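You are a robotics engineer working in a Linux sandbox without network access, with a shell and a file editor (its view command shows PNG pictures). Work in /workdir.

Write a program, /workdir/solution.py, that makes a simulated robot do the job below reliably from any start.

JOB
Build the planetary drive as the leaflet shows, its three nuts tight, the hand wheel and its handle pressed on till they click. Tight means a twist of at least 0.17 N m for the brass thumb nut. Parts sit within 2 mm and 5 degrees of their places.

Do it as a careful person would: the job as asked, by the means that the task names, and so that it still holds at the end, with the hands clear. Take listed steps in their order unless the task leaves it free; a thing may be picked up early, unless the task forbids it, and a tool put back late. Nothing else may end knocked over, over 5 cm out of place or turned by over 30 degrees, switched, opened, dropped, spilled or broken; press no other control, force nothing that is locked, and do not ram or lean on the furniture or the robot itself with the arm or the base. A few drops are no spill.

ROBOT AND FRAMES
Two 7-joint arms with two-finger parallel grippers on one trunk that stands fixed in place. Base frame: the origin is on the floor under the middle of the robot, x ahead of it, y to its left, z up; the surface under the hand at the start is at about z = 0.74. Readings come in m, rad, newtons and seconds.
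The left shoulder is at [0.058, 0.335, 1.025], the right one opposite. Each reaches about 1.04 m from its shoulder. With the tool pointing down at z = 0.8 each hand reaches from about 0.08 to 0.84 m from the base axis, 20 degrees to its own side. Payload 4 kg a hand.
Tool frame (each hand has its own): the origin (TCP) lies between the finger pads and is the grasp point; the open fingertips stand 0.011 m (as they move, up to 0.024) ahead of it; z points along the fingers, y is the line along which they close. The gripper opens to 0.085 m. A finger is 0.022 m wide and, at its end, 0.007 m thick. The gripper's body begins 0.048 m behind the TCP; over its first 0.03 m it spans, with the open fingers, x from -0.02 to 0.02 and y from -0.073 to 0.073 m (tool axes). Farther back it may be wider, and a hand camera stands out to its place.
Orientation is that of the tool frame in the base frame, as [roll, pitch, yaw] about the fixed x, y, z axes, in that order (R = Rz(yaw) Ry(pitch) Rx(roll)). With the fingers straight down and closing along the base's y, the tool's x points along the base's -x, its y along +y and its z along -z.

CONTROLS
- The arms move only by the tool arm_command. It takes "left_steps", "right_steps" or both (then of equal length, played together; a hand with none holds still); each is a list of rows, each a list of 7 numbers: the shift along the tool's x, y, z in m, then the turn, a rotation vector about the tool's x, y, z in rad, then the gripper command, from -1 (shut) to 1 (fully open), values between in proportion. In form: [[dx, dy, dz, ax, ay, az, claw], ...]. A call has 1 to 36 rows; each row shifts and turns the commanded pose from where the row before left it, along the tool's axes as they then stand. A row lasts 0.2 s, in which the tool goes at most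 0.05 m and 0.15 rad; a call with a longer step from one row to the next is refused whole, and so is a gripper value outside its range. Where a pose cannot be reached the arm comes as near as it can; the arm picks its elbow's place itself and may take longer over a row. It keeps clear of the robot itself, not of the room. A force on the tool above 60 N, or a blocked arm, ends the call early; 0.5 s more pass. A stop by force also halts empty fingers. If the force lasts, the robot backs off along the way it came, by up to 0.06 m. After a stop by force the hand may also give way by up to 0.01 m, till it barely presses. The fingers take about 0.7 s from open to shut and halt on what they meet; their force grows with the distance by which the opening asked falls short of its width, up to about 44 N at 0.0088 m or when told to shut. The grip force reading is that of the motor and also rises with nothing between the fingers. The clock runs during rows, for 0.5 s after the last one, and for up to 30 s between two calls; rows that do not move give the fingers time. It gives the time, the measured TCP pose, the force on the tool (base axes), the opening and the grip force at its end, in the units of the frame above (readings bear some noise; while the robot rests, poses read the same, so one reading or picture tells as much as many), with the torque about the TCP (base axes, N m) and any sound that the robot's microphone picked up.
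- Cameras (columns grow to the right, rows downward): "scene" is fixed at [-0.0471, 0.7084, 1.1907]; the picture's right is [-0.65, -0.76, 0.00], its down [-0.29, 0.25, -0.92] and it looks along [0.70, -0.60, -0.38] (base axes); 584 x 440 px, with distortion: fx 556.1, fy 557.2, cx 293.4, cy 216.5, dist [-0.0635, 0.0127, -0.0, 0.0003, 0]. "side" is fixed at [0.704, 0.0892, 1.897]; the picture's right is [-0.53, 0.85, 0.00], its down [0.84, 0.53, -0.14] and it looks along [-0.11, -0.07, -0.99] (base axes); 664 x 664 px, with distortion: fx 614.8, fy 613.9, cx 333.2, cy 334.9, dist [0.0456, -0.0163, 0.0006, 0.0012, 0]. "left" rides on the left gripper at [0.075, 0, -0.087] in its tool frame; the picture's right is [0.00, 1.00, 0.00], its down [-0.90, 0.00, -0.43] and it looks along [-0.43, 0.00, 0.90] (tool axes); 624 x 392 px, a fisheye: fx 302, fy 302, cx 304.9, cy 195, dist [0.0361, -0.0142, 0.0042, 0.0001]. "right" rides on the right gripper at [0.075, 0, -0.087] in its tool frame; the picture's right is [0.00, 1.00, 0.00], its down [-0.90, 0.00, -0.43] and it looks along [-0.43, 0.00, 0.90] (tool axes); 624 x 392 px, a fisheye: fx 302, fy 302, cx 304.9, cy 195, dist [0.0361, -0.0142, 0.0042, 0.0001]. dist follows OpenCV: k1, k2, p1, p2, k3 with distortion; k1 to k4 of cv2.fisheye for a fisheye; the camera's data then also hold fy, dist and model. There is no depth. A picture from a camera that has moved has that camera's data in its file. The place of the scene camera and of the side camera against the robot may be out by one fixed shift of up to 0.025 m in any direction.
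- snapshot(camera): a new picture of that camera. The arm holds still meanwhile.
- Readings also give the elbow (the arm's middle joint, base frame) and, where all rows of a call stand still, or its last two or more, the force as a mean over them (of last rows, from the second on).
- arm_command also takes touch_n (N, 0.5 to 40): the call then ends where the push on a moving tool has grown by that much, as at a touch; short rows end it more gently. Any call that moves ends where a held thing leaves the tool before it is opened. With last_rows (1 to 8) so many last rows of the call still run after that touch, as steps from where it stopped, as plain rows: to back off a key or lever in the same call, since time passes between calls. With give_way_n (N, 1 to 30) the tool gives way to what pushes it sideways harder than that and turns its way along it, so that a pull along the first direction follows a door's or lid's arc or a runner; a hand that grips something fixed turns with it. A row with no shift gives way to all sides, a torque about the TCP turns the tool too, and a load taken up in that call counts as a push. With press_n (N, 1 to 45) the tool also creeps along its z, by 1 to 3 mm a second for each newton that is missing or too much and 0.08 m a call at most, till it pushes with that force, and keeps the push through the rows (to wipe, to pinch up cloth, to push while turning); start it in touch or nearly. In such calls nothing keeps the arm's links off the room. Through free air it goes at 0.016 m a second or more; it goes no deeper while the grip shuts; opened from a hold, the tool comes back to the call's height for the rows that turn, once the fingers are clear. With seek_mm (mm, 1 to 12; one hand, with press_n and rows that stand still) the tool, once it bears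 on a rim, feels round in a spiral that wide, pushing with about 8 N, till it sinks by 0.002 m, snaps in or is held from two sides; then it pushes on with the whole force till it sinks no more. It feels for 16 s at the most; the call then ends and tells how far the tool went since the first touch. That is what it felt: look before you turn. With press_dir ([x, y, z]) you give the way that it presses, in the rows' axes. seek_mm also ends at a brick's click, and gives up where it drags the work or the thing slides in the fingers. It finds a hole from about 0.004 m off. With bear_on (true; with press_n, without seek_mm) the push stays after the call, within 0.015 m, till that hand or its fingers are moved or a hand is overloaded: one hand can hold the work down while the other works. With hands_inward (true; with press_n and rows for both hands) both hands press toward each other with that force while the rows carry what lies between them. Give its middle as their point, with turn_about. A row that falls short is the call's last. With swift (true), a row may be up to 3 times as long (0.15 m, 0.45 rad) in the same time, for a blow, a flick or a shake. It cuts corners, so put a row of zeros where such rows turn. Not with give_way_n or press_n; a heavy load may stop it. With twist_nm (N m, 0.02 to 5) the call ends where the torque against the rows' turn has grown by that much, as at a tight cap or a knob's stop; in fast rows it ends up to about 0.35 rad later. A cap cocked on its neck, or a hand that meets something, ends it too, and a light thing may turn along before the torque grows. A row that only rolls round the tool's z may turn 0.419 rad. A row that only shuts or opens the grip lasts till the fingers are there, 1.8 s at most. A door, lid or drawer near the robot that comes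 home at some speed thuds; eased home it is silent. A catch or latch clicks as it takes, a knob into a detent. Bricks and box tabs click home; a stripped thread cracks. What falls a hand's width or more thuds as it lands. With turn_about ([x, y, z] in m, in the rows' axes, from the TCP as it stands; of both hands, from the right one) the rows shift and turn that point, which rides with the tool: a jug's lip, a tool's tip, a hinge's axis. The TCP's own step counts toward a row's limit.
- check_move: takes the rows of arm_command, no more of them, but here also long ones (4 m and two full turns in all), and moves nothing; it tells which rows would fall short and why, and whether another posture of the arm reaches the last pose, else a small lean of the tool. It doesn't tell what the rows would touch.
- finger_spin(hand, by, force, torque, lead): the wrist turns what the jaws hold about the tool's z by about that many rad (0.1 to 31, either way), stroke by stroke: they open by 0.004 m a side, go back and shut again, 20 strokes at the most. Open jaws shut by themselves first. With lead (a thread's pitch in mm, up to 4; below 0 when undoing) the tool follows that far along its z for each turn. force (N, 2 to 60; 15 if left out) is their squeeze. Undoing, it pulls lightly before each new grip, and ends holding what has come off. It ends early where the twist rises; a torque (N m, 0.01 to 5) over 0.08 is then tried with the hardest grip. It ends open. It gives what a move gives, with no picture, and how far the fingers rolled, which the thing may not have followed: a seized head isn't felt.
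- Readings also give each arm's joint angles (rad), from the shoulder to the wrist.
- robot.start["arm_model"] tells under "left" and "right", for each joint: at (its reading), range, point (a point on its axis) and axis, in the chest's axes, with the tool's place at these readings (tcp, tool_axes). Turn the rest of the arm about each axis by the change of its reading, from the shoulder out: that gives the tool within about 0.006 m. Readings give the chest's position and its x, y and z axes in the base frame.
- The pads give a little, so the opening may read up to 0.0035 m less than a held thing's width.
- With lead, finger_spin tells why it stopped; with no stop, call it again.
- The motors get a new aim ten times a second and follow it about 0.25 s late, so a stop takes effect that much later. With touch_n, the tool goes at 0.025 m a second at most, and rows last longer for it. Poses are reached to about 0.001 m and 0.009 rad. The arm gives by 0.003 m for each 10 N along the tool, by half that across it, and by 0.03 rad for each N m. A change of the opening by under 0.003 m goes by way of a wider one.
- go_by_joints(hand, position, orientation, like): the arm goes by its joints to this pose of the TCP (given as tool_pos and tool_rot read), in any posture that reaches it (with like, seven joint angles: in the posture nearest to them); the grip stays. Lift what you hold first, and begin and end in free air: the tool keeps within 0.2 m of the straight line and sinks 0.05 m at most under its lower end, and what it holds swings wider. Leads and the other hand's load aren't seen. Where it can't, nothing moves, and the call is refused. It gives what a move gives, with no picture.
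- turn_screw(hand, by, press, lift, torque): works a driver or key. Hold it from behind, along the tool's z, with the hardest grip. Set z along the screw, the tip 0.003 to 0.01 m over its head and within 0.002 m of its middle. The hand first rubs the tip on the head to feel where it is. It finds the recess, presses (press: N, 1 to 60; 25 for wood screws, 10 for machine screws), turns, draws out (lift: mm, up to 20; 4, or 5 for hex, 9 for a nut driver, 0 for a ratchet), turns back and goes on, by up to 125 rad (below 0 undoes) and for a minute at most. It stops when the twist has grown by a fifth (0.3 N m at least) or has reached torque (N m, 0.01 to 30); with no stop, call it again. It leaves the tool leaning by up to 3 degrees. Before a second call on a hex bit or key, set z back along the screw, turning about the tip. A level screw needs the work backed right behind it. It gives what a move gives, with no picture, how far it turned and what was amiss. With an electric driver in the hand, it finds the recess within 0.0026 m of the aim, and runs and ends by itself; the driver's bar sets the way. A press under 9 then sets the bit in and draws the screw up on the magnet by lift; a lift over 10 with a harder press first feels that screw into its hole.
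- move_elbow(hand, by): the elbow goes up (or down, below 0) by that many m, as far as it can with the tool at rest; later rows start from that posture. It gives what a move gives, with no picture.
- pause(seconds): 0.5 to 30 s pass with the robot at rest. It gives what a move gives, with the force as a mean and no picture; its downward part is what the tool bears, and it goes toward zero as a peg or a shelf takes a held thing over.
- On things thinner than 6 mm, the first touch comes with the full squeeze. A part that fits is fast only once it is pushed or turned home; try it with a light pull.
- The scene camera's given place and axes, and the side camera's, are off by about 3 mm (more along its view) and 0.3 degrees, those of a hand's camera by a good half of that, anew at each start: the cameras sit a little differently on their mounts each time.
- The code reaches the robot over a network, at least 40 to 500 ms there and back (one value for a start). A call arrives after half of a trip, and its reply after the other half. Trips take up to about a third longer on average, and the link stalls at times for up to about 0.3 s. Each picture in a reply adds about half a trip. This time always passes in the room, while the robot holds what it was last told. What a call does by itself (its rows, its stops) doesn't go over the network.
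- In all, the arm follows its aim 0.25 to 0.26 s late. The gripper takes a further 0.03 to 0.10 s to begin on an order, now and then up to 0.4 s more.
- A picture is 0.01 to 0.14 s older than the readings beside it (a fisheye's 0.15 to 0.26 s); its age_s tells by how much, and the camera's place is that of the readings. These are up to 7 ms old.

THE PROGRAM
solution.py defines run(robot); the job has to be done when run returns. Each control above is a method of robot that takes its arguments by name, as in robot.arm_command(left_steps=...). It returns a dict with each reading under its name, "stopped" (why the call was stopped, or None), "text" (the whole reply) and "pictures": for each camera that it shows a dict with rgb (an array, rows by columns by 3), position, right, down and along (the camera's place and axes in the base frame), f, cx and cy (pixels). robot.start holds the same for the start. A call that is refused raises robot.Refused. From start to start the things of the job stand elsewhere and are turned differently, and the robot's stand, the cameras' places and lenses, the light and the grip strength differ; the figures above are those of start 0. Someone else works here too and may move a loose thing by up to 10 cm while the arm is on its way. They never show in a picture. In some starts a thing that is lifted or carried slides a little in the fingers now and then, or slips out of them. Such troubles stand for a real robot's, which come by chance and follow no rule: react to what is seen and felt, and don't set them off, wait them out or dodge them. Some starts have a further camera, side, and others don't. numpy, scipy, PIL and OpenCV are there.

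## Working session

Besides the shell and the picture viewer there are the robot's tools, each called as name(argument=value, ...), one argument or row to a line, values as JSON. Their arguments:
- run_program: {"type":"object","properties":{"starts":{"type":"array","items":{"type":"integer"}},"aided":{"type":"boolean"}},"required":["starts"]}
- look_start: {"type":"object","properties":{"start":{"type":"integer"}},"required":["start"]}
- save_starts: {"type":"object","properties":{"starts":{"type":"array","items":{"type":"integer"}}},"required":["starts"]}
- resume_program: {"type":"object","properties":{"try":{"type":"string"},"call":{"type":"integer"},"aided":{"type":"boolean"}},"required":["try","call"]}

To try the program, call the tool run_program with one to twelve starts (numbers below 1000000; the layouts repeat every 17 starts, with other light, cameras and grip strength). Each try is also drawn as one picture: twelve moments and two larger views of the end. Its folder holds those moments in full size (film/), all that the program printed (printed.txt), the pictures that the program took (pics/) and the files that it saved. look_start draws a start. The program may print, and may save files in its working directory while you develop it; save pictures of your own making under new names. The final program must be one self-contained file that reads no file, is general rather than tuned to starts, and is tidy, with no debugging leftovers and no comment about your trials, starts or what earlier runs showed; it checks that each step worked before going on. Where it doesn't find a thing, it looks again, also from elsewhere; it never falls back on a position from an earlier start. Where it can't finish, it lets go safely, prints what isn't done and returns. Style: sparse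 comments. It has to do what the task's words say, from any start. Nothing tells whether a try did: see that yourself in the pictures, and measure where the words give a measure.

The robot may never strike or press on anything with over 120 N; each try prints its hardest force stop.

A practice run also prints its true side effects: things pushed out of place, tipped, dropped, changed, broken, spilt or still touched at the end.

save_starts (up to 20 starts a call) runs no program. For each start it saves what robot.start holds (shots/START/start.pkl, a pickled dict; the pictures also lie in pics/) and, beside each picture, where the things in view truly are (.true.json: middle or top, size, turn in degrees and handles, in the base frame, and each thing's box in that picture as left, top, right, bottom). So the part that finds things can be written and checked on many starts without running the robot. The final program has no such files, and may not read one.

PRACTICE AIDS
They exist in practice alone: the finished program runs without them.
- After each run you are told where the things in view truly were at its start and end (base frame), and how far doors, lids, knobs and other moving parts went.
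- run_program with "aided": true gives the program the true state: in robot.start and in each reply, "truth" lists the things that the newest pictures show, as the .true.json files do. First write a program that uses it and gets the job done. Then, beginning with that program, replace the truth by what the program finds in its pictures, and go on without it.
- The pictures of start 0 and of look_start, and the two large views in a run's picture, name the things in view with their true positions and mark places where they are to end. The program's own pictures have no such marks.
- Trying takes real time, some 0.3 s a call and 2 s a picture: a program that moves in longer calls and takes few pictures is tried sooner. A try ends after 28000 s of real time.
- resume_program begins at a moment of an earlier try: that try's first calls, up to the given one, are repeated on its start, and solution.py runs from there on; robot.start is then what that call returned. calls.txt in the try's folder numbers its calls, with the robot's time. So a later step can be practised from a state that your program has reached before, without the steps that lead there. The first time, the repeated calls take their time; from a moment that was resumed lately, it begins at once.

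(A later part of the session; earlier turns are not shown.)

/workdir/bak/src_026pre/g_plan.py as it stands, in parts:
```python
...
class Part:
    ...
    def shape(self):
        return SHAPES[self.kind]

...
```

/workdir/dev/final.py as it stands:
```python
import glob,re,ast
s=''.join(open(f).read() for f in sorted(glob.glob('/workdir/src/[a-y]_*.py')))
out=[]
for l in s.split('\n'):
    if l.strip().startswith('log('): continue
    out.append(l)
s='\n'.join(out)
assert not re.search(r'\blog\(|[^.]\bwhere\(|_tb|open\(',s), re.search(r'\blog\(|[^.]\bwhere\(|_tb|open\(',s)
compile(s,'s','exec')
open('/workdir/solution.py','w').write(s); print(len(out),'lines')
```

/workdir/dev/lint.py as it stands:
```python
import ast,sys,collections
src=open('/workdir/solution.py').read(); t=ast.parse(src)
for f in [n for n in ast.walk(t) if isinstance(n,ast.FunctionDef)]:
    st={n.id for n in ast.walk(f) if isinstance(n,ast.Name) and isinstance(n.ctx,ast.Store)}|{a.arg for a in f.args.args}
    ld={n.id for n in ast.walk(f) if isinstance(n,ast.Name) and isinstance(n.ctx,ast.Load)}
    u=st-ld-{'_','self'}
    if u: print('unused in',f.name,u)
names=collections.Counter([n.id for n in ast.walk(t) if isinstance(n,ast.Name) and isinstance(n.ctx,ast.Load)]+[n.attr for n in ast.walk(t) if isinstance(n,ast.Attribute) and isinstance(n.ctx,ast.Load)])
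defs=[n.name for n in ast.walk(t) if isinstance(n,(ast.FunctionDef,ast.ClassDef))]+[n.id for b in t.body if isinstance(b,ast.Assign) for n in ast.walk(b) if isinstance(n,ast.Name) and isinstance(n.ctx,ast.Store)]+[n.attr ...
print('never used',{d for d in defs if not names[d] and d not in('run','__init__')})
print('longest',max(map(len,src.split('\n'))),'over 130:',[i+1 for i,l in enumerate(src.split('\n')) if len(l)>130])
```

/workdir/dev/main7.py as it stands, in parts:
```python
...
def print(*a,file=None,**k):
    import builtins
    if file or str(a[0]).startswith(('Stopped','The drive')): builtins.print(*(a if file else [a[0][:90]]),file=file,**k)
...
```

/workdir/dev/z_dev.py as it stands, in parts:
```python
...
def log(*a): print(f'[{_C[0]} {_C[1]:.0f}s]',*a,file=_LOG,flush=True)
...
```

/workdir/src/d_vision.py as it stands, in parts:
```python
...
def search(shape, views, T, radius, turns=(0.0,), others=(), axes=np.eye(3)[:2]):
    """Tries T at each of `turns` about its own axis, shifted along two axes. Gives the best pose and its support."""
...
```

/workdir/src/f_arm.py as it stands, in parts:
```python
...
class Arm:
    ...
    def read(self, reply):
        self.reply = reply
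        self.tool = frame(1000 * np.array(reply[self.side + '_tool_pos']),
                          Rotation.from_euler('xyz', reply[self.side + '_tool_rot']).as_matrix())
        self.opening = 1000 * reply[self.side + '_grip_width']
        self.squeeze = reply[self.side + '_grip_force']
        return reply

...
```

run_program(
  starts=[141,125],
  aided=true,
)

```text
start 141: the program ran to its end; ended at 474 s after 296 calls; force stops 0; side effects: none; picture: runs/040_start141/film.png
truly, at the start (base frame, m): ball bearing middle [0.568, -0.121, 0.744], turned -93.0 degrees; ball bearing middle [0.412, -0.041, 0.744], turned -52.0 degrees; pulley carrier middle [0.407, 0.164, 0.758], turned 31.0 degrees; sun carrier middle [0.423, -0.257, 0.761], turned -152.0 degrees; ring gear middle [0.757, 0.361, 0.752], turned -1.0 degrees; planet gear middle [0.557, 0.158, 0.749], turned 178.0 degrees; planet gear middle [0.499, 0.069, 0.749], turned 104.0 degrees; planet gear middle [0.594, -0.397, 0.749], turned 25.0 degrees; ring gear middle [0.727, 0.162, 0.752], turned 82.0 degrees; planet gear middle [0.736, -0.045, 0.749], turned -28.0 degrees; planet gear middle [0.476, -0.096, 0.749], turned 134.0 degrees; planet gear middle [0.738, -0.166, 0.749], turned -59.0 degrees; sun gear middle [0.59, -0.314, 0.765], turned 14.0 degrees; bearing bridge middle [0.574, 0.34, 0.746], turned 33.0 degrees; brass thumb nut middle [0.792, -0.096, 0.747], turned 75.0 degrees; brass thumb nut middle [0.717, -0.307, 0.747], turned 78.0 degrees
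truly, at the end (base frame, m): ball bearing middle [0.568, -0.121, 0.744], turned -93.0 degrees; ball bearing middle [0.615, -0.01, 0.753], turned -55.0 degrees; pulley carrier middle [0.619, -0.016, 0.769], turned 29.0 degrees; sun carrier middle [0.424, -0.256, 0.761], turned -152.0 degrees; ring gear middle [0.757, 0.361, 0.752], turned -1.0 degrees; planet gear middle [0.585, -0.009, 0.779], turned 136.0 degrees; planet gear middle [0.63, -0.035, 0.779], turned 106.0 degrees; planet gear middle [0.594, -0.397, 0.749], turned 25.0 degrees; ring gear middle [0.611, -0.002, 0.783], turned 30.0 degrees; planet gear middle [0.736, -0.045, 0.749], turned -28.0 degrees; planet gear middle [0.631, 0.016, 0.779], turned 109.0 degrees; planet gear middle [0.738, -0.166, 0.749], turned -59.0 degrees; sun gear middle [0.59, -0.314, 0.765], turned 14.0 degrees; bearing bridge middle [0.574, 0.34, 0.746], turned 33.0 degrees; brass thumb nut middle [0.792, -0.096, 0.747], turned 75.0 degrees; brass thumb nut middle [0.717, -0.307, 0.747], turned 78.0 degrees
ring: test
planet: the planet does not mesh
planet: the planet is not where it was
planet: test
planet: the left hand was stopped: stopped in row 9 (left hand): the held thing left the tool; the commanded pose is now the measured one
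done
withdrawing: no room (test)
withdrawing: no room (test)
withdrawing: no room (test)

start 125: the program ran to its end; ended at 378 s after 273 calls; force stops 0; side effects: none; picture: runs/040_start125/film.png
truly, at the start (base frame, m): ball bearing middle [0.429, -0.006, 0.744], turned -155.0 degrees; ball bearing middle [0.944, -0.108, 0.744], turned 54.0 degrees; pulley carrier middle [0.433, 0.336, 0.758], turned 92.0 degrees; sun carrier middle [0.706, -0.3, 0.761], turned 160.0 degrees; ring gear middle [0.384, 0.134, 0.752], turned -74.0 degrees; planet gear middle [0.663, -0.035, 0.749], turned -77.0 degrees; planet gear middle [0.585, -0.231, 0.749], turned 159.0 degrees; planet gear middle [0.615, -0.339, 0.749], turned -117.0 degrees; ring gear middle [0.659, 0.286, 0.752], turned 82.0 degrees; planet gear middle [0.55, -0.105, 0.749], turned 135.0 degrees; planet gear middle [0.713, -0.145, 0.749], turned 104.0 degrees; planet gear middle [0.712, -0.2, 0.749], turned -89.0 degrees; sun gear middle [0.742, -0.057, 0.765], turned -51.0 degrees; bearing bridge middle [0.773, 0.504, 0.746], turned -50.0 degrees; brass thumb nut middle [0.38, -0.085, 0.747], turned 89.0 degrees; brass thumb nut middle [0.785, 0.009, 0.747], turned 134.0 degrees
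truly, at the end (base frame, m): ball bearing middle [0.615, 0.14, 0.753], turned -141.0 degrees; ball bearing middle [0.944, -0.108, 0.744], turned 54.0 degrees; pulley carrier middle [0.618, 0.134, 0.769], turned 25.0 degrees; sun carrier middle [0.708, -0.299, 0.761], turned 160.0 degrees; ring gear middle [0.624, 0.14, 0.783], turned -90.0 degrees; planet gear middle [0.585, 0.143, 0.779], turned 0.0 degrees; planet gear middle [0.585, -0.231, 0.749], turned 159.0 degrees; planet gear middle [0.615, -0.339, 0.749], turned -117.0 degrees; ring gear middle [0.659, 0.286, 0.752], turned 82.0 degrees; planet gear middle [0.633, 0.165, 0.779], turned 113.0 degrees; planet gear middle [0.627, 0.114, 0.779], turned 57.0 degrees; planet gear middle [0.712, -0.2, 0.749], turned -89.0 degrees; sun gear middle [0.742, -0.057, 0.765], turned -51.0 degrees; bearing bridge middle [0.773, 0.504, 0.746], turned -50.0 degrees; brass thumb nut middle [0.38, -0.085, 0.747], turned 89.0 degrees; brass thumb nut middle [0.785, 0.009, 0.747], turned 134.0 degrees
ring: test
planet: test
planet: the planet does not mesh
done
withdrawing: no room (test)
withdrawing: no room (test)
withdrawing: no room (test)
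```

```bash
cd /workdir; for s in 141 125; do grep -h "=====\|TANGLED\|TROUBLE\|refused\|built\|lowered\|carrier\| seen\|go_by" runs/040_start$s/log.txt | sed -n '3,200p' | cut -c1-150; echo; done
```

```text
[37 58s] ===== 0 bearing arrive
[40 84s] TANGLED? True [ 0.8  0.5  0.2  1.7 -0.1  0.9 -1.6] [-2.3 -0.5 -2.8  1.7 -0.2  1.  -1.5]
[43 101s] UNTANGLED [-0.3  0.2 -0.6  1.5  0.1  1.4  2.9] 85.3
[45 108s]   seen bearing [-0.5  0.3  0. ] score 0.80 colour 1.00
[54 120s]   lowered [ 0.09  0.33 -0.16] rot [-0.1 -0.1  0.3] F [-1.  -2.2  6.1] w 25.6
[58 125s]   built bearing [0.52 0.37 0.47] yaw 0.0 score 0.81
[58 125s] ===== 1 pulley carrier hold
[58 125s] pick pulley carrier right [403. 170. 740.] yaw -4.18 lean 0
[60 128s]   seen pulley carrier [-0.5  0.8  0. ] score 0.60 colour 1.00
[66 135s] refused it found no way there; nothing moved
[66 135s] TANGLED? False [ 1.1  0.8  0.3  1.1 -0.2  1.3 -1.9] [ 1.1  0.8  0.3  1.1 -0.2  1.3 -1.9]
[73 145s]   lowered [ 0.51 -0.04  0.24] rot [-0.   0.  -0.1] F [-2.6 -1.7  8.1] w 9.9
[77 150s]   built pulley carrier [ 0.35 -0.01 -0.59] yaw -0.1 score 0.63
[77 150s]   carrier by -0.1 to -0.1 score 0.63
[77 150s] ===== 2 ring holdtrouble
[81 160s]   seen ring [ 0.1 -0.4  0. ] score 0.63 colour 1.00
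[87 167s] refused it found no way there; nothing moved
[87 167s] TANGLED? False [ 0.5  1.   0.7  0.9 -0.5  1.4 -1.4] [ 0.5  1.   0.7  0.9 -0.5  1.4 -1.4]
[88 169s] TROUBLE test
[102 192s]   seen ring [-0.3  0.2  0. ] score 0.57 colour 1.00
[102 192s]   seen bridge [ 0.1 -0.2  0. ] score 0.70 colour 1.00
[102 192s]   seen planet [0.3 0.1 0. ] score 0.65 colour 1.00
[104 196s]   seen ring [-2.2 -2.9  0. ] score 0.38 colour 1.00
[114 211s]   lowered [-0.1  -0.06  0.01] rot [-0.  0. -0.] F [-0.4 -0.3  3.9] w 17.7
[118 216s]   built ring [-0.08 -0.28 -0.06] yaw 0.1 score 0.57
[118 216s]   carrier by -0.0 to -0.1 score 0.61
[118 216s] ===== 3 planet hold
[120 219s]   seen planet [-0.3  0.2  0. ] score 0.58 colour 1.00
[126 227s] refused it found no way there; nothing moved
[126 227s] TANGLED? False [ 0.6  0.8 -0.4  1.1  0.3  1.2  2.5] [ 0.6  0.8 -0.4  1.1  0.3  1.2  2.5]
[132 235s]   lowered [ 0.29  1.23 10.24] rot [ 0.1 -0.   0.1] F [ 0.  -0.3 -0.1] w 15.4
[136 239s]   lowered [-0.17  0.18  9.44] rot [ 0.1 -0.1  7.4] F [-0.4  0.3 -0.2] w 15.4
[140 243s]   lowered [ 0.56 -0.56 10.14] rot [-0.5 -0.1 -7.3] F [1.3 0.2 1.4] w 15.4
[142 246s]   lowered [ 0.26 -0.36 10.64] rot [ 0.1  0.1 14.6] F [-0.2  1.1  0.3] w 15.4
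[142 246s] TROUBLE the planet does not mesh
[156 267s]   carrier by -1.5 to -1.6 score 0.57
[156 267s]   seen planet [ 0.2 -0.2  0. ] score 0.66 colour 1.00
[156 267s]   seen planet [0.2 0.1 0. ] score 0.65 colour 1.00
[156 267s]   seen bearing [-0.2 -0.2  0. ] score 0.65 colour 1.00
[158 271s]   seen planet [-0.4 -1.1  0. ] score 0.61 colour 1.00
[167 283s]   lowered [ 0.17  0.32 -0.56] rot [-0.1 -0.  -0. ] F [ 0.7 -1.3  0.1] w 16.0
[171 288s]   built planet [ 0.72  0.13 -0.36] yaw 0.0 score 0.58
[171 288s]   carrier by -1.1 to -2.7 score 0.61
[171 288s] ===== 4 planet arrive
[173 292s] refused it found no way there; nothing moved
[173 292s] TANGLED? False [ 0.3  0.6 -0.   1.4  0.   1.1  0.5] [ 0.3  0.6 -0.   1.4  0.   1.1  0.5]
[175 294s]   seen planet [-0.5  0.1  0. ] score 0.60 colour 1.00
[189 310s]   lowered [-0.2  -0.23 14.65] rot [-0.1  0.4  0.2] F [-0.9 -0.4  1.1] w 16.0
[190 311s]   lowered [-0.6  -0.63 13.15] rot [-0.1  0.4  0.2] F [-0.2  0.1 -0.5] w 16.0
[193 314s]   lowered [ 0.71 -0.04  9.74] rot [-0.   0.3  7.6] F [-0.2  0.2  0.6] w 16.0
[195 316s]   lowered [ 0.36 -0.06  0.34] rot [ 0.1  0.2 -7.4] F [-0.8  0.3 -0.3] w 16.0
[199 321s]   built planet [ 0.5  -0.05  0.02] yaw -0.1 score 0.66
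[199 321s]   carrier by 1.3 to -1.4 score 0.58
[199 321s] ===== 5 planet holdtrouble
[201 325s]   seen planet [-6.  -6.9  0. ] score 0.01 colour 0.00
[201 325s] TROUBLE the planet is not where it was
[210 340s]   seen planet [ 1.8 -5.1  0. ] score 0.02 colour 0.00
[218 355s]   seen planet [-0.  -0.1  0. ] score 0.55 colour 1.00
[220 360s]   seen planet [0.1 0.4 0. ] score 0.59 colour 1.00
[226 368s] refused it found no way there; nothing moved
[226 368s] TANGLED? False [-0.1  0.7 -0.7  1.6  0.5  1.1  2.1] [-0.1  0.7 -0.7  1.6  0.5  1.1  2.1]
[227 370s] TROUBLE test
[230 373s] TROUBLE the left hand was stopped: stopped in row 9 (left hand): the held thing left the tool; the commanded pose is now the measured one
[247 403s]   seen planet [-0.1 -0.1  0. ] score 0.57 colour 1.00
[255 419s]   seen bridge [0.2 0.5 0. ] score 0.60 colour 1.00
[255 419s]   seen planet [0.3 0.3 0. ] score 0.65 colour 1.00
[257 422s]   seen planet [-0.3 -0.2  0. ] score 0.61 colour 1.00
[271 438s]   lowered [0.17 0.37 0.04] rot [-0.2 -0.2  0. ] F [ 0.5 -0.9 -0.9] w 14.9
[275 443s]   built planet [ 0.31  0.61 -0.46] yaw 0.0 score 0.61
[275 443s]   carrier by -1.3 to -2.7 score 0.51
[275 443s]   carrier to -0.7
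[275 443s] pick sun carrier right [ 427. -264.  740.] yaw -4.48 lean 0
[278 451s]   seen sun carrier [-0.4  0.5  0. ] score 0.59 colour 1.00

[41 61s] ===== 0 bearing arrive
[43 82s] refused it found no way there; nothing moved
[43 82s] TANGLED? False [ 0.6  0.6 -0.3  1.6  0.2  1.  -1.2] [ 0.6  0.6 -0.3  1.6  0.2  1.  -1.2]
[45 83s]   seen bearing [-0.2  0.2  0. ] score 0.79 colour 1.00
[55 94s]   lowered [0.07 0.47 0.15] rot [ 0.3 -0.4 -0.1] F [-1.6 -1.3  5.2] w 25.6
[59 99s]   built bearing [-0.02  0.31 -0.01] yaw 0.0 score 0.82
[59 99s] ===== 1 pulley carrier hold
[59 99s] pick pulley carrier left [426. 336. 740.] yaw 4.23 lean 0
[62 106s]   seen pulley carrier [-0.5  0.3  0. ] score 0.51 colour 1.00
[69 114s] refused it found no way there; nothing moved
[69 114s] TANGLED? False [ 0.2  0.3  0.2  2.  -0.1  0.9 -1. ] [ 0.2  0.3  0.2  2.  -0.1  0.9 -1. ]
[76 122s]   lowered [-0.3   0.29  0.44] rot [ 0.2  0.2 -0.4] F [-2.8  0.6  6.4] w 10.1
[80 127s]   built pulley carrier [-0.96  0.15  0.1 ] yaw -0.4 score 0.57
[80 127s]   carrier by -0.4 to -0.4 score 0.57
[80 127s] ===== 2 ring holdtrouble
[82 130s]   seen ring [-0.  -0.5  0. ] score 0.55 colour 1.00
[88 137s] refused it found no way there; nothing moved
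[88 137s] TANGLED? False [ 0.6  0.4 -0.2  1.9  0.1  0.9 -0.6] [ 0.6  0.4 -0.2  1.9  0.1  0.9 -0.6]
[89 138s] TROUBLE test
[103 156s]   seen ring [ 0.1 -0.1  0. ] score 0.51 colour 1.00
[105 160s]   seen ring [-0.1  0.2  0. ] score 0.60 colour 1.00
[119 177s]   lowered [-0.19 -0.9   0.65] rot [-0.4 -0.1 -0.4] F [-0.5 -0.1  0.4] w 17.2
[123 181s]   built ring [0.53 0.14 0.16] yaw 0.2 score 0.52
[123 181s]   carrier by -0.6 to -0.9 score 0.57
[123 181s] ===== 3 planet hold
[125 185s]   seen planet [-0.4  0.2  0. ] score 0.61 colour 1.00
[131 192s] refused it found no way there; nothing moved
[131 192s] TANGLED? False [ 0.5  1.  -0.6  0.8  0.5  1.5  1.9] [ 0.5  1.  -0.6  0.8  0.5  1.5  1.9]
[137 200s]   lowered [ 1.46  0.27 -0.36] rot [ 0.  -0.   0.1] F [1.5 0.  1.3] w 15.0
[141 204s]   built planet [ 0.57 -0.5   0.86] yaw 0.0 score 0.59
[141 204s]   carrier by -2.1 to -3.0 score 0.60
[141 204s] ===== 4 planet arrive
[143 208s] refused it found no way there; nothing moved
[143 208s] TANGLED? False [ 0.5  1.2 -0.6  0.2  0.6  1.7  2.3] [ 0.5  1.2 -0.6  0.2  0.6  1.7  2.3]
[145 210s]   seen planet [ 1.2 -0.2  0. ] score 0.60 colour 1.00
[155 222s]   lowered [ 0.37 -0.06 -0.16] rot [0.  0.2 0.5] F [-0.2 -0.1 -0.1] w 15.9
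[159 226s]   built planet [-0.13 -0.46  0.51] yaw 0.0 score 0.61
[159 226s]   carrier by -0.4 to -3.4 score 0.57
[159 226s] ===== 5 planet holdtrouble
[163 235s]   seen planet [-0.   0.2  0. ] score 0.62 colour 1.00
[169 242s] refused it found no way there; nothing moved
[169 242s] TANGLED? False [ 0.2  1.  -0.3  0.7  0.2  1.4 -0.1] [ 0.2  1.  -0.3  0.7  0.2  1.4 -0.1]
[170 244s] TROUBLE test
[184 265s]   seen sun carrier [ 0.  -0.6  0. ] score 0.65 colour 0.90
[184 265s]   seen planet [ 0.  -0.3  0. ] score 0.62 colour 1.00
[184 265s]   seen planet [-0.1 -0.1  0. ] score 0.72 colour 1.00
[184 265s]   seen sun [-0.8 -0.1  0. ] score 0.54 colour 1.00
[184 265s]   seen handle [-0.7  0.4  0. ] score 0.62 colour 0.88
[186 270s]   seen planet [-0.4 -0.4  0. ] score 0.59 colour 1.00
[199 283s]   lowered [ 0.82 -1.94 13.64] rot [-0.2  0.   0.1] F [ 0.1 -0.6  1.6] w 15.2
[200 284s]   lowered [ 1.12 -1.44 13.14] rot [-0.2  0.   0.1] F [ 0.5 -2.6  2.2] w 15.2
[203 287s]   lowered [ 0.49 -0.26 13.55] rot [-0.1 -0.2  7.3] F [ 0.7 -2.1  2.3] w 15.2
[204 288s]   lowered [ 0.07 -1.5  12.83] rot [-0.3  0.5  7.4] F [ 0.2 -2.1  2.4] w 15.2
[208 292s]   lowered [-0.78  0.97 13.65] rot [-0.1 -0.2 -7.5] F [-0.3 -0.2  0.4] w 15.2
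[209 293s]   lowered [-1.34  1.77  9.35] rot [ 0.  -0.1 -7.5] F [-0.6 -0.5  1.3] w 15.2
[211 295s]   lowered [-0.45  0.44  9.45] rot [ 0.   0.  14.6] F [ 0.1 -0.1 -0.1] w 15.2
[211 295s] TROUBLE the planet does not mesh
[227 324s]   carrier by -3.6 to -7.0 score 0.55
[227 324s]   seen ring [ 0.  -0.2  0. ] score 0.55 colour 1.00
[227 324s]   seen wheel [-0.3 -0.2  0. ] score 0.53 colour 1.00
[230 330s]   seen planet [-0.3  0.6  0. ] score 0.56 colour 1.00
[245 344s]   lowered [0.48 1.23 0.94] rot [ 0.1 -0.1  0. ] F [-0.2  0.5 -0.2] w 15.7
[249 348s]   built planet [0.65 0.55 0.32] yaw -0.0 score 0.57
[249 348s]   carrier by 3.6 to -3.4 score 0.51
[249 348s]   carrier to -5.5
[249 348s] pick sun carrier right [ 704. -307.  740.] yaw -1.14 lean 3
[253 356s]   seen sun carrier [-0.4  0.   0. ] score 0.56 colour 1.00
```

```bash
cd /workdir; python - <<'E'
import re,glob,numpy as np,pickle
n=0;runs=0;out=[]
for f in sorted(glob.glob('runs/*/log.txt')):
    r=int(f[5:8])
    if r<28 or r in(36,): continue
    L=open(f).read().split('\n')
    if not any('===== 11' in l for l in L): continue
    runs+=1
    m=[re.search(r'base \[(.*?)\]',l) for l in L]; base=np.array(list(map(float,[x for x in m if x][0].group(1).split())))
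    pick=None
    for i,l in enumerate(L):
        m=re.search(r'pick (.*?) (left|right) \[(.*?)\]',l)
        if m: pick=(m.group(1),np.array(list(map(float,m.group(3).split()))))
        if 'TROUBLE' in l and ('left the tool' in l or 'slipped' in l):
            row=re.search(r'row (\d+)',l)
            land=None
            for l2 in L[i+1:i+80]:
                m=re.search(r'traced (.*?) score (\S+) at \[(.*?)\] tilt (\d+)',l2)
                if m and float(m.group(2))>0.3 and m.group(1)==pick[0]:
                    land=(np.array(list(map(float,m.group(3).split()))),int(m.group(4))); break
                if 'built' in l2: break
            d0=np.linalg.norm(pick[1][:2]-base[:2])
            out.append(f"{f[5:-8]} {pick[0]:14s} row {row and row.group(1)} from {d0:.0f} "+(f"landed {np.linalg.norm(land[0][:2]-base[:2]):.0f} moved {np.linalg.norm(land[0][:2]-pick[1][:2]):.0f} tilt {land[1]}" if land else 'n/a'))
print(runs,len(out)); print('\n'.join(out))
E
```

```text
38 23
028_start105 bridge         row 2 from 395 landed 393 moved 4 tilt 1
029_start113 ring           row 8 from 218 landed 182 moved 37 tilt 0
029_start113 handle         row 13 from 388 landed 161 moved 228 tilt 83
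032_start108 planet         row 8 from 354 landed 304 moved 50 tilt 0
032_start108 sun            row 9 from 235 n/a
032_start108 bridge         row 1 from 384 landed 380 moved 5 tilt 0
032_start108 nut            row 3 from 325 landed 372 moved 51 tilt 179
032_start108 nut            row 9 from 161 landed 106 moved 63 tilt 1
032_start114 ring           row 2 from 197 landed 200 moved 4 tilt 0
037_start129 ring           row 12 from 356 landed 195 moved 161 tilt 0
038_start133 bearing        row 10 from 231 n/a
039_start136 planet         row 8 from 364 landed 327 moved 37 tilt 0
039_start139 sun carrier    row 11 from 219 landed 195 moved 158 tilt 1
039_start139 planet         row 7 from 377 landed 373 moved 4 tilt 0
039_start140 nut            row 12 from 407 landed 235 moved 175 tilt 0
039_start140 nut            row 1 from 234 landed 217 moved 46 tilt 179
039_start141 planet         row 15 from 388 n/a
039_start144 nut            row 1 from 338 landed 372 moved 42 tilt 178
039_start145 bearing        row 7 from 276 landed 217 moved 60 tilt 1
039_start145 handle         row 9 from 425 landed 332 moved 137 tilt 84
039_start146 bridge         row 8 from 375 landed 311 moved 64 tilt 0
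039_start146 nut            row 8 from 450 landed 365 moved 109 tilt 179
039_start148 nut            row 10 from 266 landed 130 moved 141 tilt 179
```

```bash
cd /workdir; grep -h "built bearing\|pushed\|TROUBLE" runs/039_start144/log.txt | cut -c1-150; echo; grep -h "built planet\|planets\|TROUBLE" runs/039_start145/log.txt | cut -c1-150; python - <<'E'
import cv2,glob,numpy as np
ims=[]
for s in (144,145):
    im=cv2.imread(f'runs/039_start{s}/film.png'); print(im.shape)
    h=im.shape[0]; ims.append(im[int(h*0.55):])
cv2.imwrite('/tmp/a.png',np.vstack(ims))
E
for r in 032_start108 038_start133 039_start141; do grep -A14 "left the tool" runs/$r/log.txt | grep -v "look\|stray\|!" | cut -c1-130 | head -24; echo; done
```

```text
[52 120s]   built bearing [-0.57 -0.05  0.6 ] yaw 0.0 score 0.69
[307 581s]   built bearing [-0.02  0.05  0.68] yaw 0.0 score 0.79
[311 594s]   pushed [ 0.8 -0.9 -0.3] [-0.3  0.5  6.3]
[453 992s] TROUBLE the right hand was stopped: stopped in row 1 (right hand): the held thing left the tool; the commanded pose is now the measured one

[110 171s]   built planet [-0.26 -0.51  0.11] yaw -0.0 score 0.57
[131 195s]   built planet [ 0.32 -0.44  0.29] yaw -0.0 score 0.63
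[151 223s]   built planet [0.69 0.43 0.09] yaw -0.0 score 0.54
[151 223s]   planets [0.56 0.59 0.55]
[212 300s]   built planet [-0.31 -0.63  0.28] yaw -0.0 score 0.53
[230 321s]   built planet [ 0.51 -1.29  0.59] yaw 0.0 score 0.58
[248 341s]   built planet [ 0.17 -0.45  0.17] yaw 0.0 score 0.54
[248 341s]   planets [0.53 0.58 0.55]
[263 360s]   planets [0.53 0.55 0.53]
[273 378s]   planets [0.59 0.54 0.56]
[306 422s] TROUBLE the right hand was stopped: stopped in row 7 (right hand): the held thing left the tool; the commanded pose is now the measured one
[584 1007s] TROUBLE the right hand was stopped: stopped in row 9 (right hand): the held thing left the tool; the commanded pose is now the measured on
(1000, 1280, 3)
(1000, 1280, 3)
[225 339s] TROUBLE the right hand was stopped: stopped in row 8 (right hand): the held thing left the tool; the commanded pose is 
[234 354s]   seen sun [ 0.3 -0.2  0. ] score 0.40 colour 1.00
[234 354s]   seen nut [1.1 0.4 0. ] score 0.53 colour 1.00
[234 354s]   seen nut [0.4 0.2 0. ] score 0.66 colour 1.00
[234 354s]   seen wheel [0.7 0.2 0. ] score 0.37 colour 1.00
--
[340 504s] TROUBLE the right hand was stopped: stopped in row 9 (right hand): the held thing left the tool; the commanded pose is 
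[351 526s]   carrier by -1.5 to -1.6 score 0.51
[351 526s]   planets [0.61 0.6  0.59]
[351 526s]   carrier to 0.0
[351 526s]   built sun [ 0.15 -0.68  1.33] yaw 0.1 score 0.26
[351 526s]   seen wheel [-0.2  0.2  0. ] score 0.60 colour 1.00
--
[385 578s] TROUBLE the left hand was stopped: stopped in row 1 (left hand): the held thing left the tool; the commanded pose is no
--
[571 955s] TROUBLE the left hand was stopped: stopped in row 3 (left hand): the held thing left the tool; the commanded pose is no
--
[656 1092s] TROUBLE the left hand was stopped: stopped in row 9 (left hand): the held thing left the tool; the commanded pose is n
[665 1107s]   seen wheel [ 0.1 -0.3  0. ] score 0.59 colour 0.80

[46 82s] TROUBLE the right hand was stopped: stopped in row 10 (right hand): the held thing left the tool; the commanded pose is n
[55 96s]   built bearing [ 0.35 -1.02  0.25] yaw 0.0 score 0.14
[55 96s]   seen sun carrier [-0.6  0.2  0. ] score 0.64 colour 1.00
[55 96s]   seen nut [0.1 0.2 0. ] score 0.65 colour 1.00
[55 96s]   seen bearing [ 0.1 -0.1  0. ] score 0.74 colour 1.00
[55 96s]     disc bearing at [ 672. -114.  746.] tilt 1 low 0.2 inside 0.79 score 0.76
[55 96s]     disc bearing at [533. -70. 749.] tilt 1 low 0.3 inside 0.00 score 0.74
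[55 96s]     disc bearing at [665. -10. 752.] tilt 29 low -4.5 inside 0.78 score 0.20
[55 96s]     disc bearing at [637. -60. 749.] tilt 36 low -7.5 inside 0.84 score 0.23
[55 96s]     disc bearing at [653. -64. 824.] tilt 11 low 73.6 inside 0.00 score 0.15
[55 96s]     disc bearing at [602. -10. 746.] tilt 47 low -7.4 inside 0.67 score 0.20

[201 320s] TROUBLE the right hand was stopped: stopped in row 15 (right hand): the held thing left the tool; the commanded pose is
[211 336s]   carrier by -0.0 to -4.1 score 0.59
[211 336s]   built planet [ 0.31 -1.34 -0.85] yaw 1.4 score 0.23
[211 336s]   seen planet [ 0.4 -0.2  0. ] score 0.68 colour 1.00
[211 336s]   seen planet [-0.4 -0.4  0. ] score 0.69 colour 1.00
[211 336s]   seen handle [-0.2 -0.2  0. ] score 0.66 colour 0.80
[211 336s]   seen bearing [-0.1 -0.   0. ] score 0.78 colour 1.00
```

View /tmp/a.png

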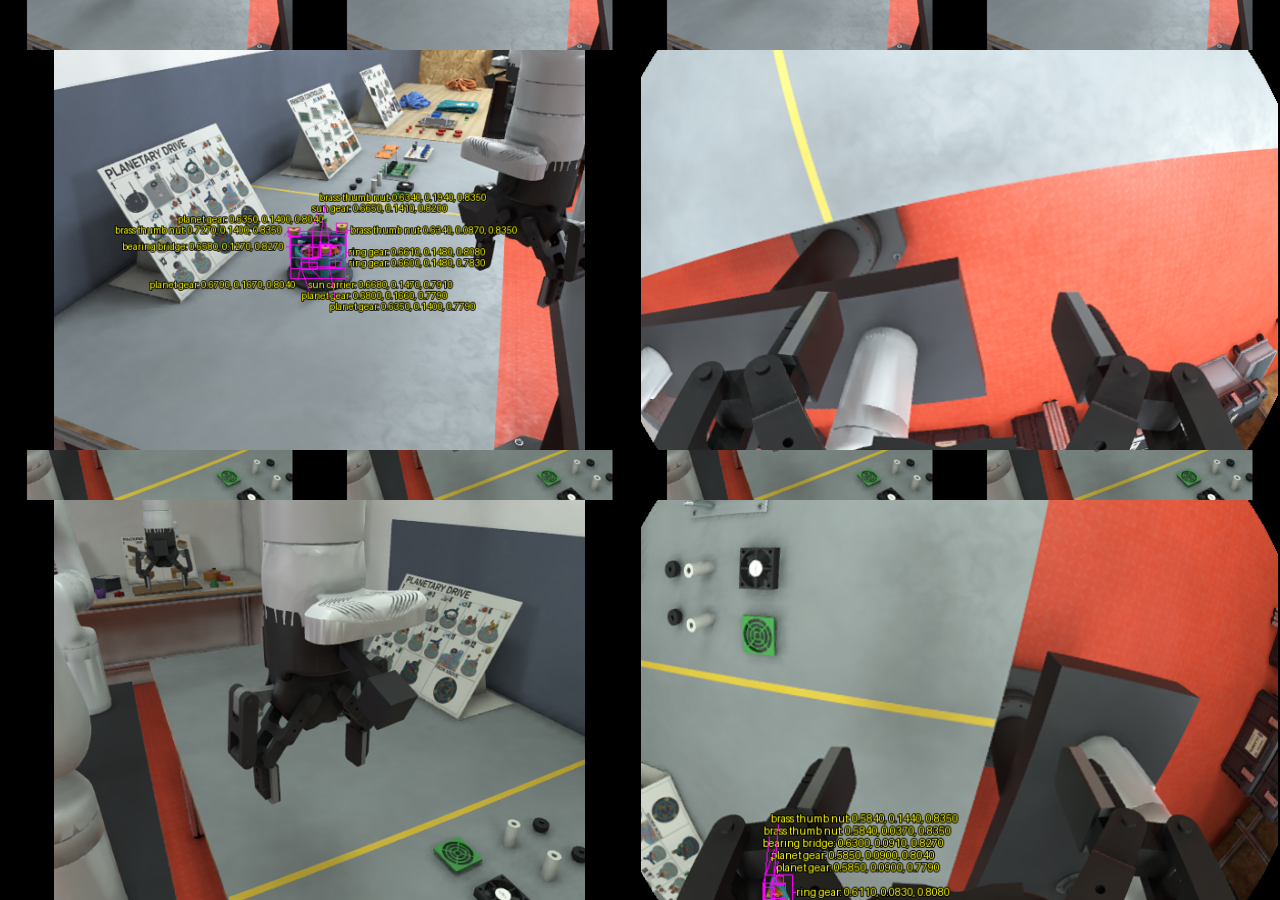

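```bash
cd /workdir; cp -r src bak/src_040; python dev/final.py; python dev/lint.py; cat src/a_core.py src/b_shapes.py src/c_parts.py src/d_vision.py
```

```text
1941 lines
unused in edges {'eye'}
never used set()
longest 124 over 130: []
"""Builds the planetary drive shown on the leaflet. Lengths are in mm, angles in rad."""
from contextlib import suppress

import cv2
import numpy as np
from scipy.ndimage import grey_closing, label
from scipy.spatial import cKDTree
from scipy.spatial.transform import Rotation

UP = np.array([0.0, 0.0, 1.0])
DOWN = np.diag([-1.0, 1.0, -1.0])
THIRD = 2 * np.pi / 3
TOOTH = 2 * np.pi / 12


def rot(vector):
    return cv2.Rodrigues(np.array(vector, float))[0]


def rot_z(angle):
    return rot([0.0, 0.0, angle])


def rotvec(matrix):
    return Rotation.from_matrix(matrix).as_rotvec()


def frame(position, axes=None):
    T = np.eye(4)
    T[:3, 3] = position
    if axes is not None:
        T[:3, :3] = axes
    return T


def upright(x, y, z, yaw=0.0):
    return frame([x, y, z], rot_z(yaw))


def shifted(T, by):
    return frame(T[:3, 3] + by, T[:3, :3])


def nudged(T, d):
    return frame(T[:3, 3] + d[:3], rot(d[3:6]) @ T[:3, :3])


def inverse(T):
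    return frame(-T[:3, :3].T @ T[:3, 3], T[:3, :3].T)


def apply(T, points):
    return np.asarray(points, float) @ T[:3, :3].T + T[:3, 3]


def yaw_of(T):
    return np.arctan2(T[1, 0] - T[0, 1], T[0, 0] + T[1, 1])


def tilt_of(T):
    return np.arccos(np.clip(T[2, 2], -1, 1))


def wrap(angle, period=2 * np.pi):
    return (angle + period / 2) % period - period / 2


def polar(radius, angle):
    return np.array([radius * np.cos(angle), radius * np.sin(angle), 0.0 * angle]).T


def apart(a, b):
    return float(np.hypot(a[0] - b[0], a[1] - b[1]))


def fingertip(opening):
    """How far the fingertips stand ahead of the TCP."""
    return float(np.interp(opening, [0, 9, 20, 30, 40, 60, 85], [23.8, 24.2, 24.2, 23.6, 22.5, 18.8, 11.0]))


def finger_boxes(opening):
    """The fingers, their links and the palm as boxes (low corner, high corner) in the tool frame."""
    w, tip = opening / 2, fingertip(opening)
    half = np.array([[[-11, w, tip - 38], [11, w + 7.5, tip]],
                     [[-7.5, w + 7, tip - 40], [7.5, w + 14, tip - 4]],
                     [[-19.5, w, -80], [19.5, w + 16, tip - 33]],
                     [[-14, w + 16, -80], [14, w + 37, tip - 37]],
                     [[-14, w, -100], [14, min(w + 50, 78), tip - 55]],
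                     [[-14, w, -100], [14, min(w + 62, 78), tip - 70]],
                     [[-19.5, 0.6 * w, -80], [19.5, w, tip - 45]],
                     [[-20, 0, -100], [20, 45, -47]]])
    return np.vstack([half, np.sort(half * [1, -1, 1], axis=1)])


# ---------------------------------------------------------------- shapes of the parts

def circle(radius, at=(0.0, 0.0)):
    return polar(radius, np.linspace(0, 2 * np.pi, 48, endpoint=False))[:, :2] + np.asarray(at)[:2]


def toothed(count, flank, angle=0.0):
    """Outline with a tooth at this angle; flank lists (radius, half width) from the tooth's foot to its middle."""
    half = [(r, np.arcsin(w / r)) for r, w in flank]
    tooth = [(r, -a) for r, a in half] + half[::-1]
    return np.array([polar(r, angle + a + 2 * np.pi * k / count)[:2] for k in range(count) for r, a in tooth])


def bar(start, end, half_width, angle):
    corners = np.array([[start, -half_width], [end, -half_width], [end, half_width], [start, half_width]])
    return corners @ rot_z(angle)[:2, :2].T


def resample(outline, spacing):
    closed = np.vstack([outline, outline[:1]])
    run = np.r_[0, np.cumsum(np.linalg.norm(np.diff(closed, axis=0), axis=1))]
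    at = np.linspace(0, run[-1], max(12, int(run[-1] / spacing)), endpoint=False) + 0.3

    def along(s):
        return np.stack([np.interp(s % run[-1], run, closed[:, i]) for i in (0, 1)], 1)

    tangent = along(at + 0.2) - along(at - 0.2)
    return along(at), tangent / np.linalg.norm(tangent, axis=1)[:, None]


class Shape:
    """A part as upright prisms (outline, bottom, top), less the prisms in `holes`."""
    CELL = 0.25

    def __init__(self, solids, holes=(), lines=(), spacing=1.0):
        self.radius = max(np.linalg.norm(o, axis=1).max() for o, _, _ in solids)
        self.levels = np.unique([z for _, a, b in [*solids, *holes] for z in (a, b)]).astype(float)
        self.height = max(b for _, _, b in solids)
        self.half = int(self.radius / self.CELL) + 3
        self.layers = np.zeros((len(self.levels) + 1, 2 * self.half + 1, 2 * self.half + 1), np.uint8)
        for value, prisms in ((1, solids), (0, holes)):
            for outline, bottom, top in prisms:
                corners = np.round((outline / self.CELL + self.half) * 16).astype(np.int32)
                for i in range(*np.searchsorted(self.levels, [bottom, top]) + 1):
                    cv2.fillPoly(self.layers[i], [corners], value, shift=4)
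        self.walls, rims = [], []
        for sign, prisms in ((1, solids), (-1, holes)):
            for outline, bottom, top in prisms:
                xy, tangent = resample(outline, spacing)
                tangent = np.c_[tangent, np.zeros(len(xy))]
                out = sign * np.cross(tangent, UP)
                if sign > 0:
                    self.walls.append((outline, bottom, top))
                for z in (bottom, top):
                    p = np.c_[xy, np.full(len(xy), z)]
                    sides = [a * out + b * UP for a in (-0.4, 0.4) for b in (-0.3, 0.3)]
                    filled = np.array([self.holds(p + s) for s in sides])
                    free = sum(s * ~f[:, None] for s, f in zip(sides, filled))
                    rims.append(np.c_[p, tangent, free][filled.sum(0) == 1])
        for outline, z in lines:
            xy, tangent = resample(outline, spacing)
            n = len(xy)
            rims.append(np.c_[xy, np.full(n, z), tangent, np.zeros((n, 3)), np.full(n, 0.3)])
        self.rims = np.vstack(rims)
        line = np.arange(-self.radius, self.radius, min(2.5, self.radius / 8))
        xy = np.stack(np.meshgrid(line, line), -1).reshape(-1, 2)
        top = np.max([z * self.holds(np.c_[xy, np.full(len(xy), z - 0.1)]) for z in self.levels], axis=0)
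        self.tops = np.c_[xy, top][top > 0]
        sides = [(resample(outline, 2.0)[0], z) for outline, bottom, top in solids for z in np.arange(top, bottom, -8)]
        self.hull = np.vstack([self.tops] + [np.c_[xy, np.full(len(xy), z)] for xy, z in sides])
        self.grain = max(1.5, self.radius / 22)
        line = np.arange(-self.radius, self.radius, self.grain)
        inside = np.stack(np.meshgrid(line, line, np.arange(0.5, self.height, self.grain)), -1).reshape(-1, 3)
        inside = inside[self.holds(inside)]
        self.middle = inside.mean(0)
        buried = np.all([self.holds(inside + self.grain * d) for d in (*np.eye(3), *-np.eye(3))], axis=0)
        self.skin = np.vstack([inside[~buried], self.rims[::2, :3]])

    def holds(self, p):
        ij = np.clip(np.rint(p[..., :2] / self.CELL).astype(int) + self.half, 0, 2 * self.half)
        return self.layers[np.searchsorted(self.levels, p[..., 2]), ij[..., 1], ij[..., 0]] > 0

    def hides(self, points, eye):
        rays = eye - points
        rays /= np.linalg.norm(rays, axis=1)[:, None]
        reach = min(np.hypot(2 * self.radius, self.height), np.linalg.norm(eye - points.mean(0)))
        steps = np.r_[np.arange(0.5, 12, 0.7), np.arange(12, reach, 2.0)]
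        return self.holds(points[:, None] + rays[:, None] * steps[:, None]).any(1)

    def edges(self, eye):
        """Edge points seen from `eye` (in the part's frame) and their directions."""
        found = [self.rims]
        for outline, bottom, top in self.walls:
            side = np.roll(outline, -1, 0) - outline
            to_eye = eye[:2] - outline
            front = side[:, 1] * to_eye[:, 0] - side[:, 0] * to_eye[:, 1] > 0
            before = np.roll(side, 1, 0)
            convex = before[:, 0] * side[:, 1] - before[:, 1] * side[:, 0] > 0
            z = np.arange(bottom + 1.2, top - 1.0, 1.2)
            for i in np.flatnonzero((front != np.roll(front, 1)) & convex):
                out = np.array([-to_eye[i, 1], to_eye[i, 0], 0.0]) / np.linalg.norm(to_eye[i])
                out *= 0.45 * np.sign(out[:2] @ (before[i] + side[i])[::-1].dot(np.diag([1, -1])))
                found.append(np.c_[np.tile(outline[i], (len(z), 1)), z, np.tile(np.r_[UP, out], (len(z), 1))])
        found = np.vstack(found)
        lifted = found[:, :3] + found[:, 6:]
        seen = ~self.holds(lifted) & ~self.hides(lifted, eye)
        return found[seen, :3], found[seen, 3:6]


STUD_CIRCLE, PIN_CIRCLE, WHEEL_PIN = 62.0, 30.0, 17.9
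SPOKES = (0.0, THIRD, 2 * THIRD)
GEAR = toothed(12, [(12.0, 1.9), (14.0, 1.7), (15.6, 0.9), (17.0, 0.3)])
PIN = circle(3.6, (WHEEL_PIN, 0)), 12, 26.2


def carrier(plate):
    solids = [(circle(13), plate - 4.8, plate), (circle(4.7), plate, plate + 13.5)]
    for a in SPOKES:
        at = polar(PIN_CIRCLE, a)
        solids += [(bar(0, PIN_CIRCLE, 8, a), plate - 4.8, plate), (circle(8, at), plate - 4.8, plate),
                   (circle(3.9, at), plate, plate + 16.5)]
    return solids


def make_shapes():
    studs = [polar(STUD_CIRCLE, a) for a in SPOKES]
    ring_gaps = toothed(36, [(43.3, 3.25), (47.7, 2.9)], np.pi / 36)
    return {
        'base': Shape([(circle(73.9), 0, 7.8), (circle(7), 7.8, 9), (circle(4.5), 9, 16.3)]
                      + [(circle(8.85, s), 7.8, 30.4) for s in studs] + [(circle(2.8, s), 30.4, 94) for s in studs],
                      lines=[(circle(4, -s), 7.8) for s in studs], spacing=1.5),
        'bearing': Shape([(circle(12.9), 0, 7.8)], [(circle(5.2), 0, 7.8)], [(circle(10.9), 7.8), (circle(6.9), 7.8)]),
        'pulley carrier': Shape([(circle(19.7), 0, 14)] + carrier(18.8)),
        'ring': Shape([(circle(55), 0, 10)] + [(circle(8.9, s), 0, 24.6) for s in studs],
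                      [(ring_gaps, 0, 10)] + [(circle(3.35, s), 0, 24.6) for s in studs], spacing=1.3),
        'planet': Shape([(GEAR, 0.4, 10), (circle(7.75), 10, 18)], [(circle(4.25), 0.4, 18)]),
        'sun carrier': Shape([(GEAR, 0.4, 10), (circle(10), 10, 20.2)] + carrier(25)),
        'sun': Shape([(GEAR, 0.4, 10), (circle(9.8), 10, 24.3), (circle(4.8), 24.3, 41.2), (circle(3.9), 41.2, 49.6)]),
        'bridge': Shape([(circle(18.75), 0, 6.9)] + [(bar(0, STUD_CIRCLE, 6.85, a), 0, 6.9) for a in SPOKES]
                        + [(bar(20.4, 43.3, 4.7, a), 6.9, 12.7) for a in SPOKES]
                        + [(circle(9.85, s), 0, 6.9) for s in studs],
                        [(circle(13.7), 2.5, 6.9), (circle(6.7), 0, 2.5)] + [(circle(3.7, s), 0, 6.9) for s in studs],
                        spacing=1.3),
        'nut': Shape([(circle(8), 0, 5), (circle(11.5), 5, 14.7)], [(circle(3.55), 0, 14.7)]),
        'wheel': Shape([(toothed(18, [(25.0, 3.5), (25.7, 2.3), (27.0, 1.2)], 0.04), 0, 12), PIN], [(circle(4.1), 0, 12)]),
        'pin': Shape([PIN]),
        'handle': Shape([(circle(7.9), 0, 18), (circle(9.3), 18, 23.8)]),
    }


class Sheet:
    """The A3 leaflet; its frame lies in the middle of its foot, x up the page."""

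    def __init__(self):
        self.rim, self.along = (np.c_[a, np.zeros(len(a))] for a in resample(bar(0, 297, 210, 0), 4))
        self.hull = np.mgrid[0:300:6, -210:211:6, 0:1].reshape(3, -1).T

    def edges(self, eye):
        return self.rim, self.along


# ---------------------------------------------------------------- pictures

class View:
    """One hand-camera picture. `tool` is the TCP's frame, `mount` the camera's frame in it."""

    def __init__(self, picture, tool, mount, opening):
        self.rgb = np.ascontiguousarray(picture['rgb'])
        self.focal = np.array([picture['f'], picture.get('fy', picture['f'])], float)
        self.centre = np.array([picture['cx'], picture['cy']], float)
        self.dist = np.array(picture['dist'], float)
        self.tool, self.mount, self.opening = tool, mount, opening
        self.size = np.array(self.rgb.shape[1::-1])
        self.smooth = cv2.GaussianBlur(self.rgb.astype(np.float32), (0, 0), 0.6)
        self.field, self.tint = edge_field(self.smooth), None

    @property
    def camera(self):
        return self.tool @ self.mount

    def pixels(self, q):
        r = np.hypot(q[..., 0], q[..., 1]) + 1e-9
        angle = np.arctan2(r, q[..., 2])
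        k, a2 = self.dist, angle * angle
        scale = angle * (1 + a2 * (k[0] + a2 * (k[1] + a2 * (k[2] + a2 * k[3])))) / r
        return q[..., :2] * scale[..., None] * self.focal + self.centre

    def project(self, points):
        return self.pixels(apply(inverse(self.camera), points))

    def sample(self, image, uv):
        uv = uv.astype(np.float32)
        return cv2.remap(image, uv[..., 0], uv[..., 1], cv2.INTER_LINEAR, borderMode=cv2.BORDER_REPLICATE)

    def sees(self, points):
        """Which points lie inside the picture and are not behind the gripper."""
        uv = self.project(points)
        seen = ((uv > 3) & (uv < self.size - 4)).all(-1)
        seen &= np.linalg.norm((uv - self.centre) / self.focal, axis=-1) < 1.04
        eye = self.mount[:3, 3]
        ray = apply(inverse(self.tool), points) - eye
        ray[np.abs(ray) < 1e-6] = 1e-6
        for low, high in finger_boxes(self.opening):
            a, b = (low - 1 - eye) / ray, (high + 1 - eye) / ray
            enter, leave = np.minimum(a, b).max(-1), np.maximum(a, b).min(-1)
            seen &= (enter > leave) | (enter > 1)
        return seen


def visible_edges(shape, T, view, others=()):
    """Edge points of `shape` at T that the view shows, past the (shape, pose) pairs in `others`."""
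    eye = view.camera[:3, 3]
    points, directions = shape.edges(apply(inverse(T), eye))
    world = apply(T, points)
    keep = view.sees(world) & (np.linalg.norm(
        view.project(apply(T, points + directions)) - view.project(world), axis=1)
        > 0.3 * view.focal[0] / np.linalg.norm(world - eye, axis=1))
    for other, pose in others:
        if keep.any():
            back = inverse(pose)
            keep[keep] = ~other.hides(apply(back, world[keep] + 0.3 * UP), apply(back, eye))
    return points[keep], directions[keep]


def image_normals(view, to_camera, points, directions):
    uv = view.pixels(apply(to_camera, points))
    along = view.pixels(apply(to_camera, points + 0.1 * directions)) - uv
    along /= np.linalg.norm(along, axis=1)[:, None] + 1e-12
    return uv, along[:, ::-1] * [1, -1]


def nearest_edges(view, uv, normal, reach):
    """For each point, the offset along its normal to the likeliest edge, and a weight for it."""
    steps = np.arange(-np.ceil(reach) - 1.5, np.ceil(reach) + 1.6, 0.5)
    profile = view.sample(view.smooth, uv[:, None] + normal[:, None] * steps[:, None])
    slope = np.linalg.norm(profile[:, 2:] - profile[:, :-2], axis=2)
    before, here, after = slope[:, :-2], slope[:, 1:-1], slope[:, 2:]
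    at = steps[2:-2]
    peak = (here >= before) & (here > after)
    best = np.argmax(peak * np.sqrt(here) * np.exp(-0.5 * (at / (0.6 * reach)) ** 2), axis=1)
    pick = np.arange(len(uv)), best
    offset = at[best] + 0.25 * (before[pick] - after[pick]) / np.minimum(before[pick] - 2 * here[pick] + after[pick], -1e-3)
    strength = here[pick] ** 2
    return offset, peak[pick] * strength / (strength + 8.0 ** 2)


def align(shape, views, place, spread, reaches=(4, 2.5, 1.5), others=()):
    """Edge fit. place(x, view) gives the part's pose and the camera's; spread is how free each of x is.

    Gives x and a score, 0 to 1."""
    spread = np.asarray(spread, float)
    x, free = np.zeros(len(spread)), np.flatnonzero(spread)
    score = 0.0

    def to_camera(x, view):
        part, camera = place(x, view)
        return inverse(camera) @ part

    for reach in reaches:
        edges = [(v, *visible_edges(shape, v.camera @ to_camera(x, v), v, others)) for v in views]
        edges = [e for e in edges if len(e[1]) > 5]
        if not edges:
            return x, 0.0
        for _ in range(3):
            J, error, weight = [], [], []
            for view, points, directions in edges:
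                uv, normal = image_normals(view, to_camera(x, view), points, directions)
                offset, trust = nearest_edges(view, uv, normal, reach)
                columns = []
                for i in free:
                    step = np.zeros(len(x))
                    step[i] = 1e-3 * spread[i]
                    columns.append(((view.pixels(apply(to_camera(x + step, view), points)) - uv) * normal).sum(1) * 1e3)
                J.append(np.array(columns).T)
                error.append(offset)
                weight.append(trust)
            J, error, weight = np.vstack(J), np.concatenate(error), np.concatenate(weight)
            step, prior = np.zeros(len(free)), x[free] / spread[free]
            for _ in range(4):
                w = weight / (1 + ((error - J @ step) / (0.35 * reach)) ** 2)
                step = np.linalg.solve((J.T * w) @ J + np.eye(len(free)), (J.T * w) @ error - prior)
            x[free] += step * spread[free]
        score = float(np.mean(weight * np.exp(-((error - J @ step) / 0.8) ** 2)))
    return x, score


def fit_pose(shape, views, T, spread, reaches=(4, 2.5, 1.5), others=()):
    """Refines T; spread is per shift along and turn about the base axes. Gives the pose and a score, 0 to 1."""
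    x, score = align(shape, views, lambda x, view: (nudged(T, x), view.camera), spread, reaches, others)
    return nudged(T, x), score


def edge_field(image):
    """Per pixel, the doubled angle of the edge's normal as a vector of length 0 (flat) to 1."""
    gx, gy = (cv2.Sobel(image, cv2.CV_32F, *d) / 8 for d in ((1, 0), (0, 1)))
    xx, yy, xy = (gx * gx).sum(2), (gy * gy).sum(2), (gx * gy).sum(2)
    total = xx + yy
    floor = 25 + 0.5 * cv2.GaussianBlur(total, (0, 0), 2.0)
    return cv2.GaussianBlur(np.dstack([xx - yy, 2 * xy]) / (total + floor)[..., None], (0, 0), 0.7)


def search(shape, views, T, radius, turns=(0.0,), others=(), axes=np.eye(3)[:2]):
    """Tries T at each of `turns` about its own axis, shifted along two axes. Gives the best pose and its support."""
    step = 1.4 * min(np.linalg.norm(v.camera[:3, 3] - T[:3, 3]) / v.focal[0] for v in views)
    line = np.arange(-np.ceil(radius / step), np.ceil(radius / step) + 1) * step
    shifts = np.stack(np.meshgrid(line, line), -1).reshape(-1, 2)
    shifts = shifts[np.linalg.norm(shifts, axis=1) <= radius + step / 2]
    best = (T, -1.0)
    for turn in turns:
        pose = T @ upright(0, 0, 0, turn)
        total, count = np.zeros(len(shifts)), 0
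        for view in views:
            points, directions = visible_edges(shape, pose, view, others)
            every = len(points) // 300 + 1
            points, directions = points[::every], directions[::every]
            if len(points) < 5:
                continue
            uv, normal = image_normals(view, inverse(view.camera) @ pose, points, directions)
            moves = np.array([view.project(apply(pose, points) + a) - uv for a in axes])
            field = view.sample(view.field, uv + np.tensordot(shifts, moves, 1))
            total += field[..., 0] @ (normal[:, 0] ** 2 - normal[:, 1] ** 2) + field[..., 1] @ (2 * normal.prod(1))
            count += len(points)
        i = np.argmax(total)
        if count and total[i] / count > best[1]:
            best = shifted(pose, shifts[i] @ axes), total[i] / count
    return best
```

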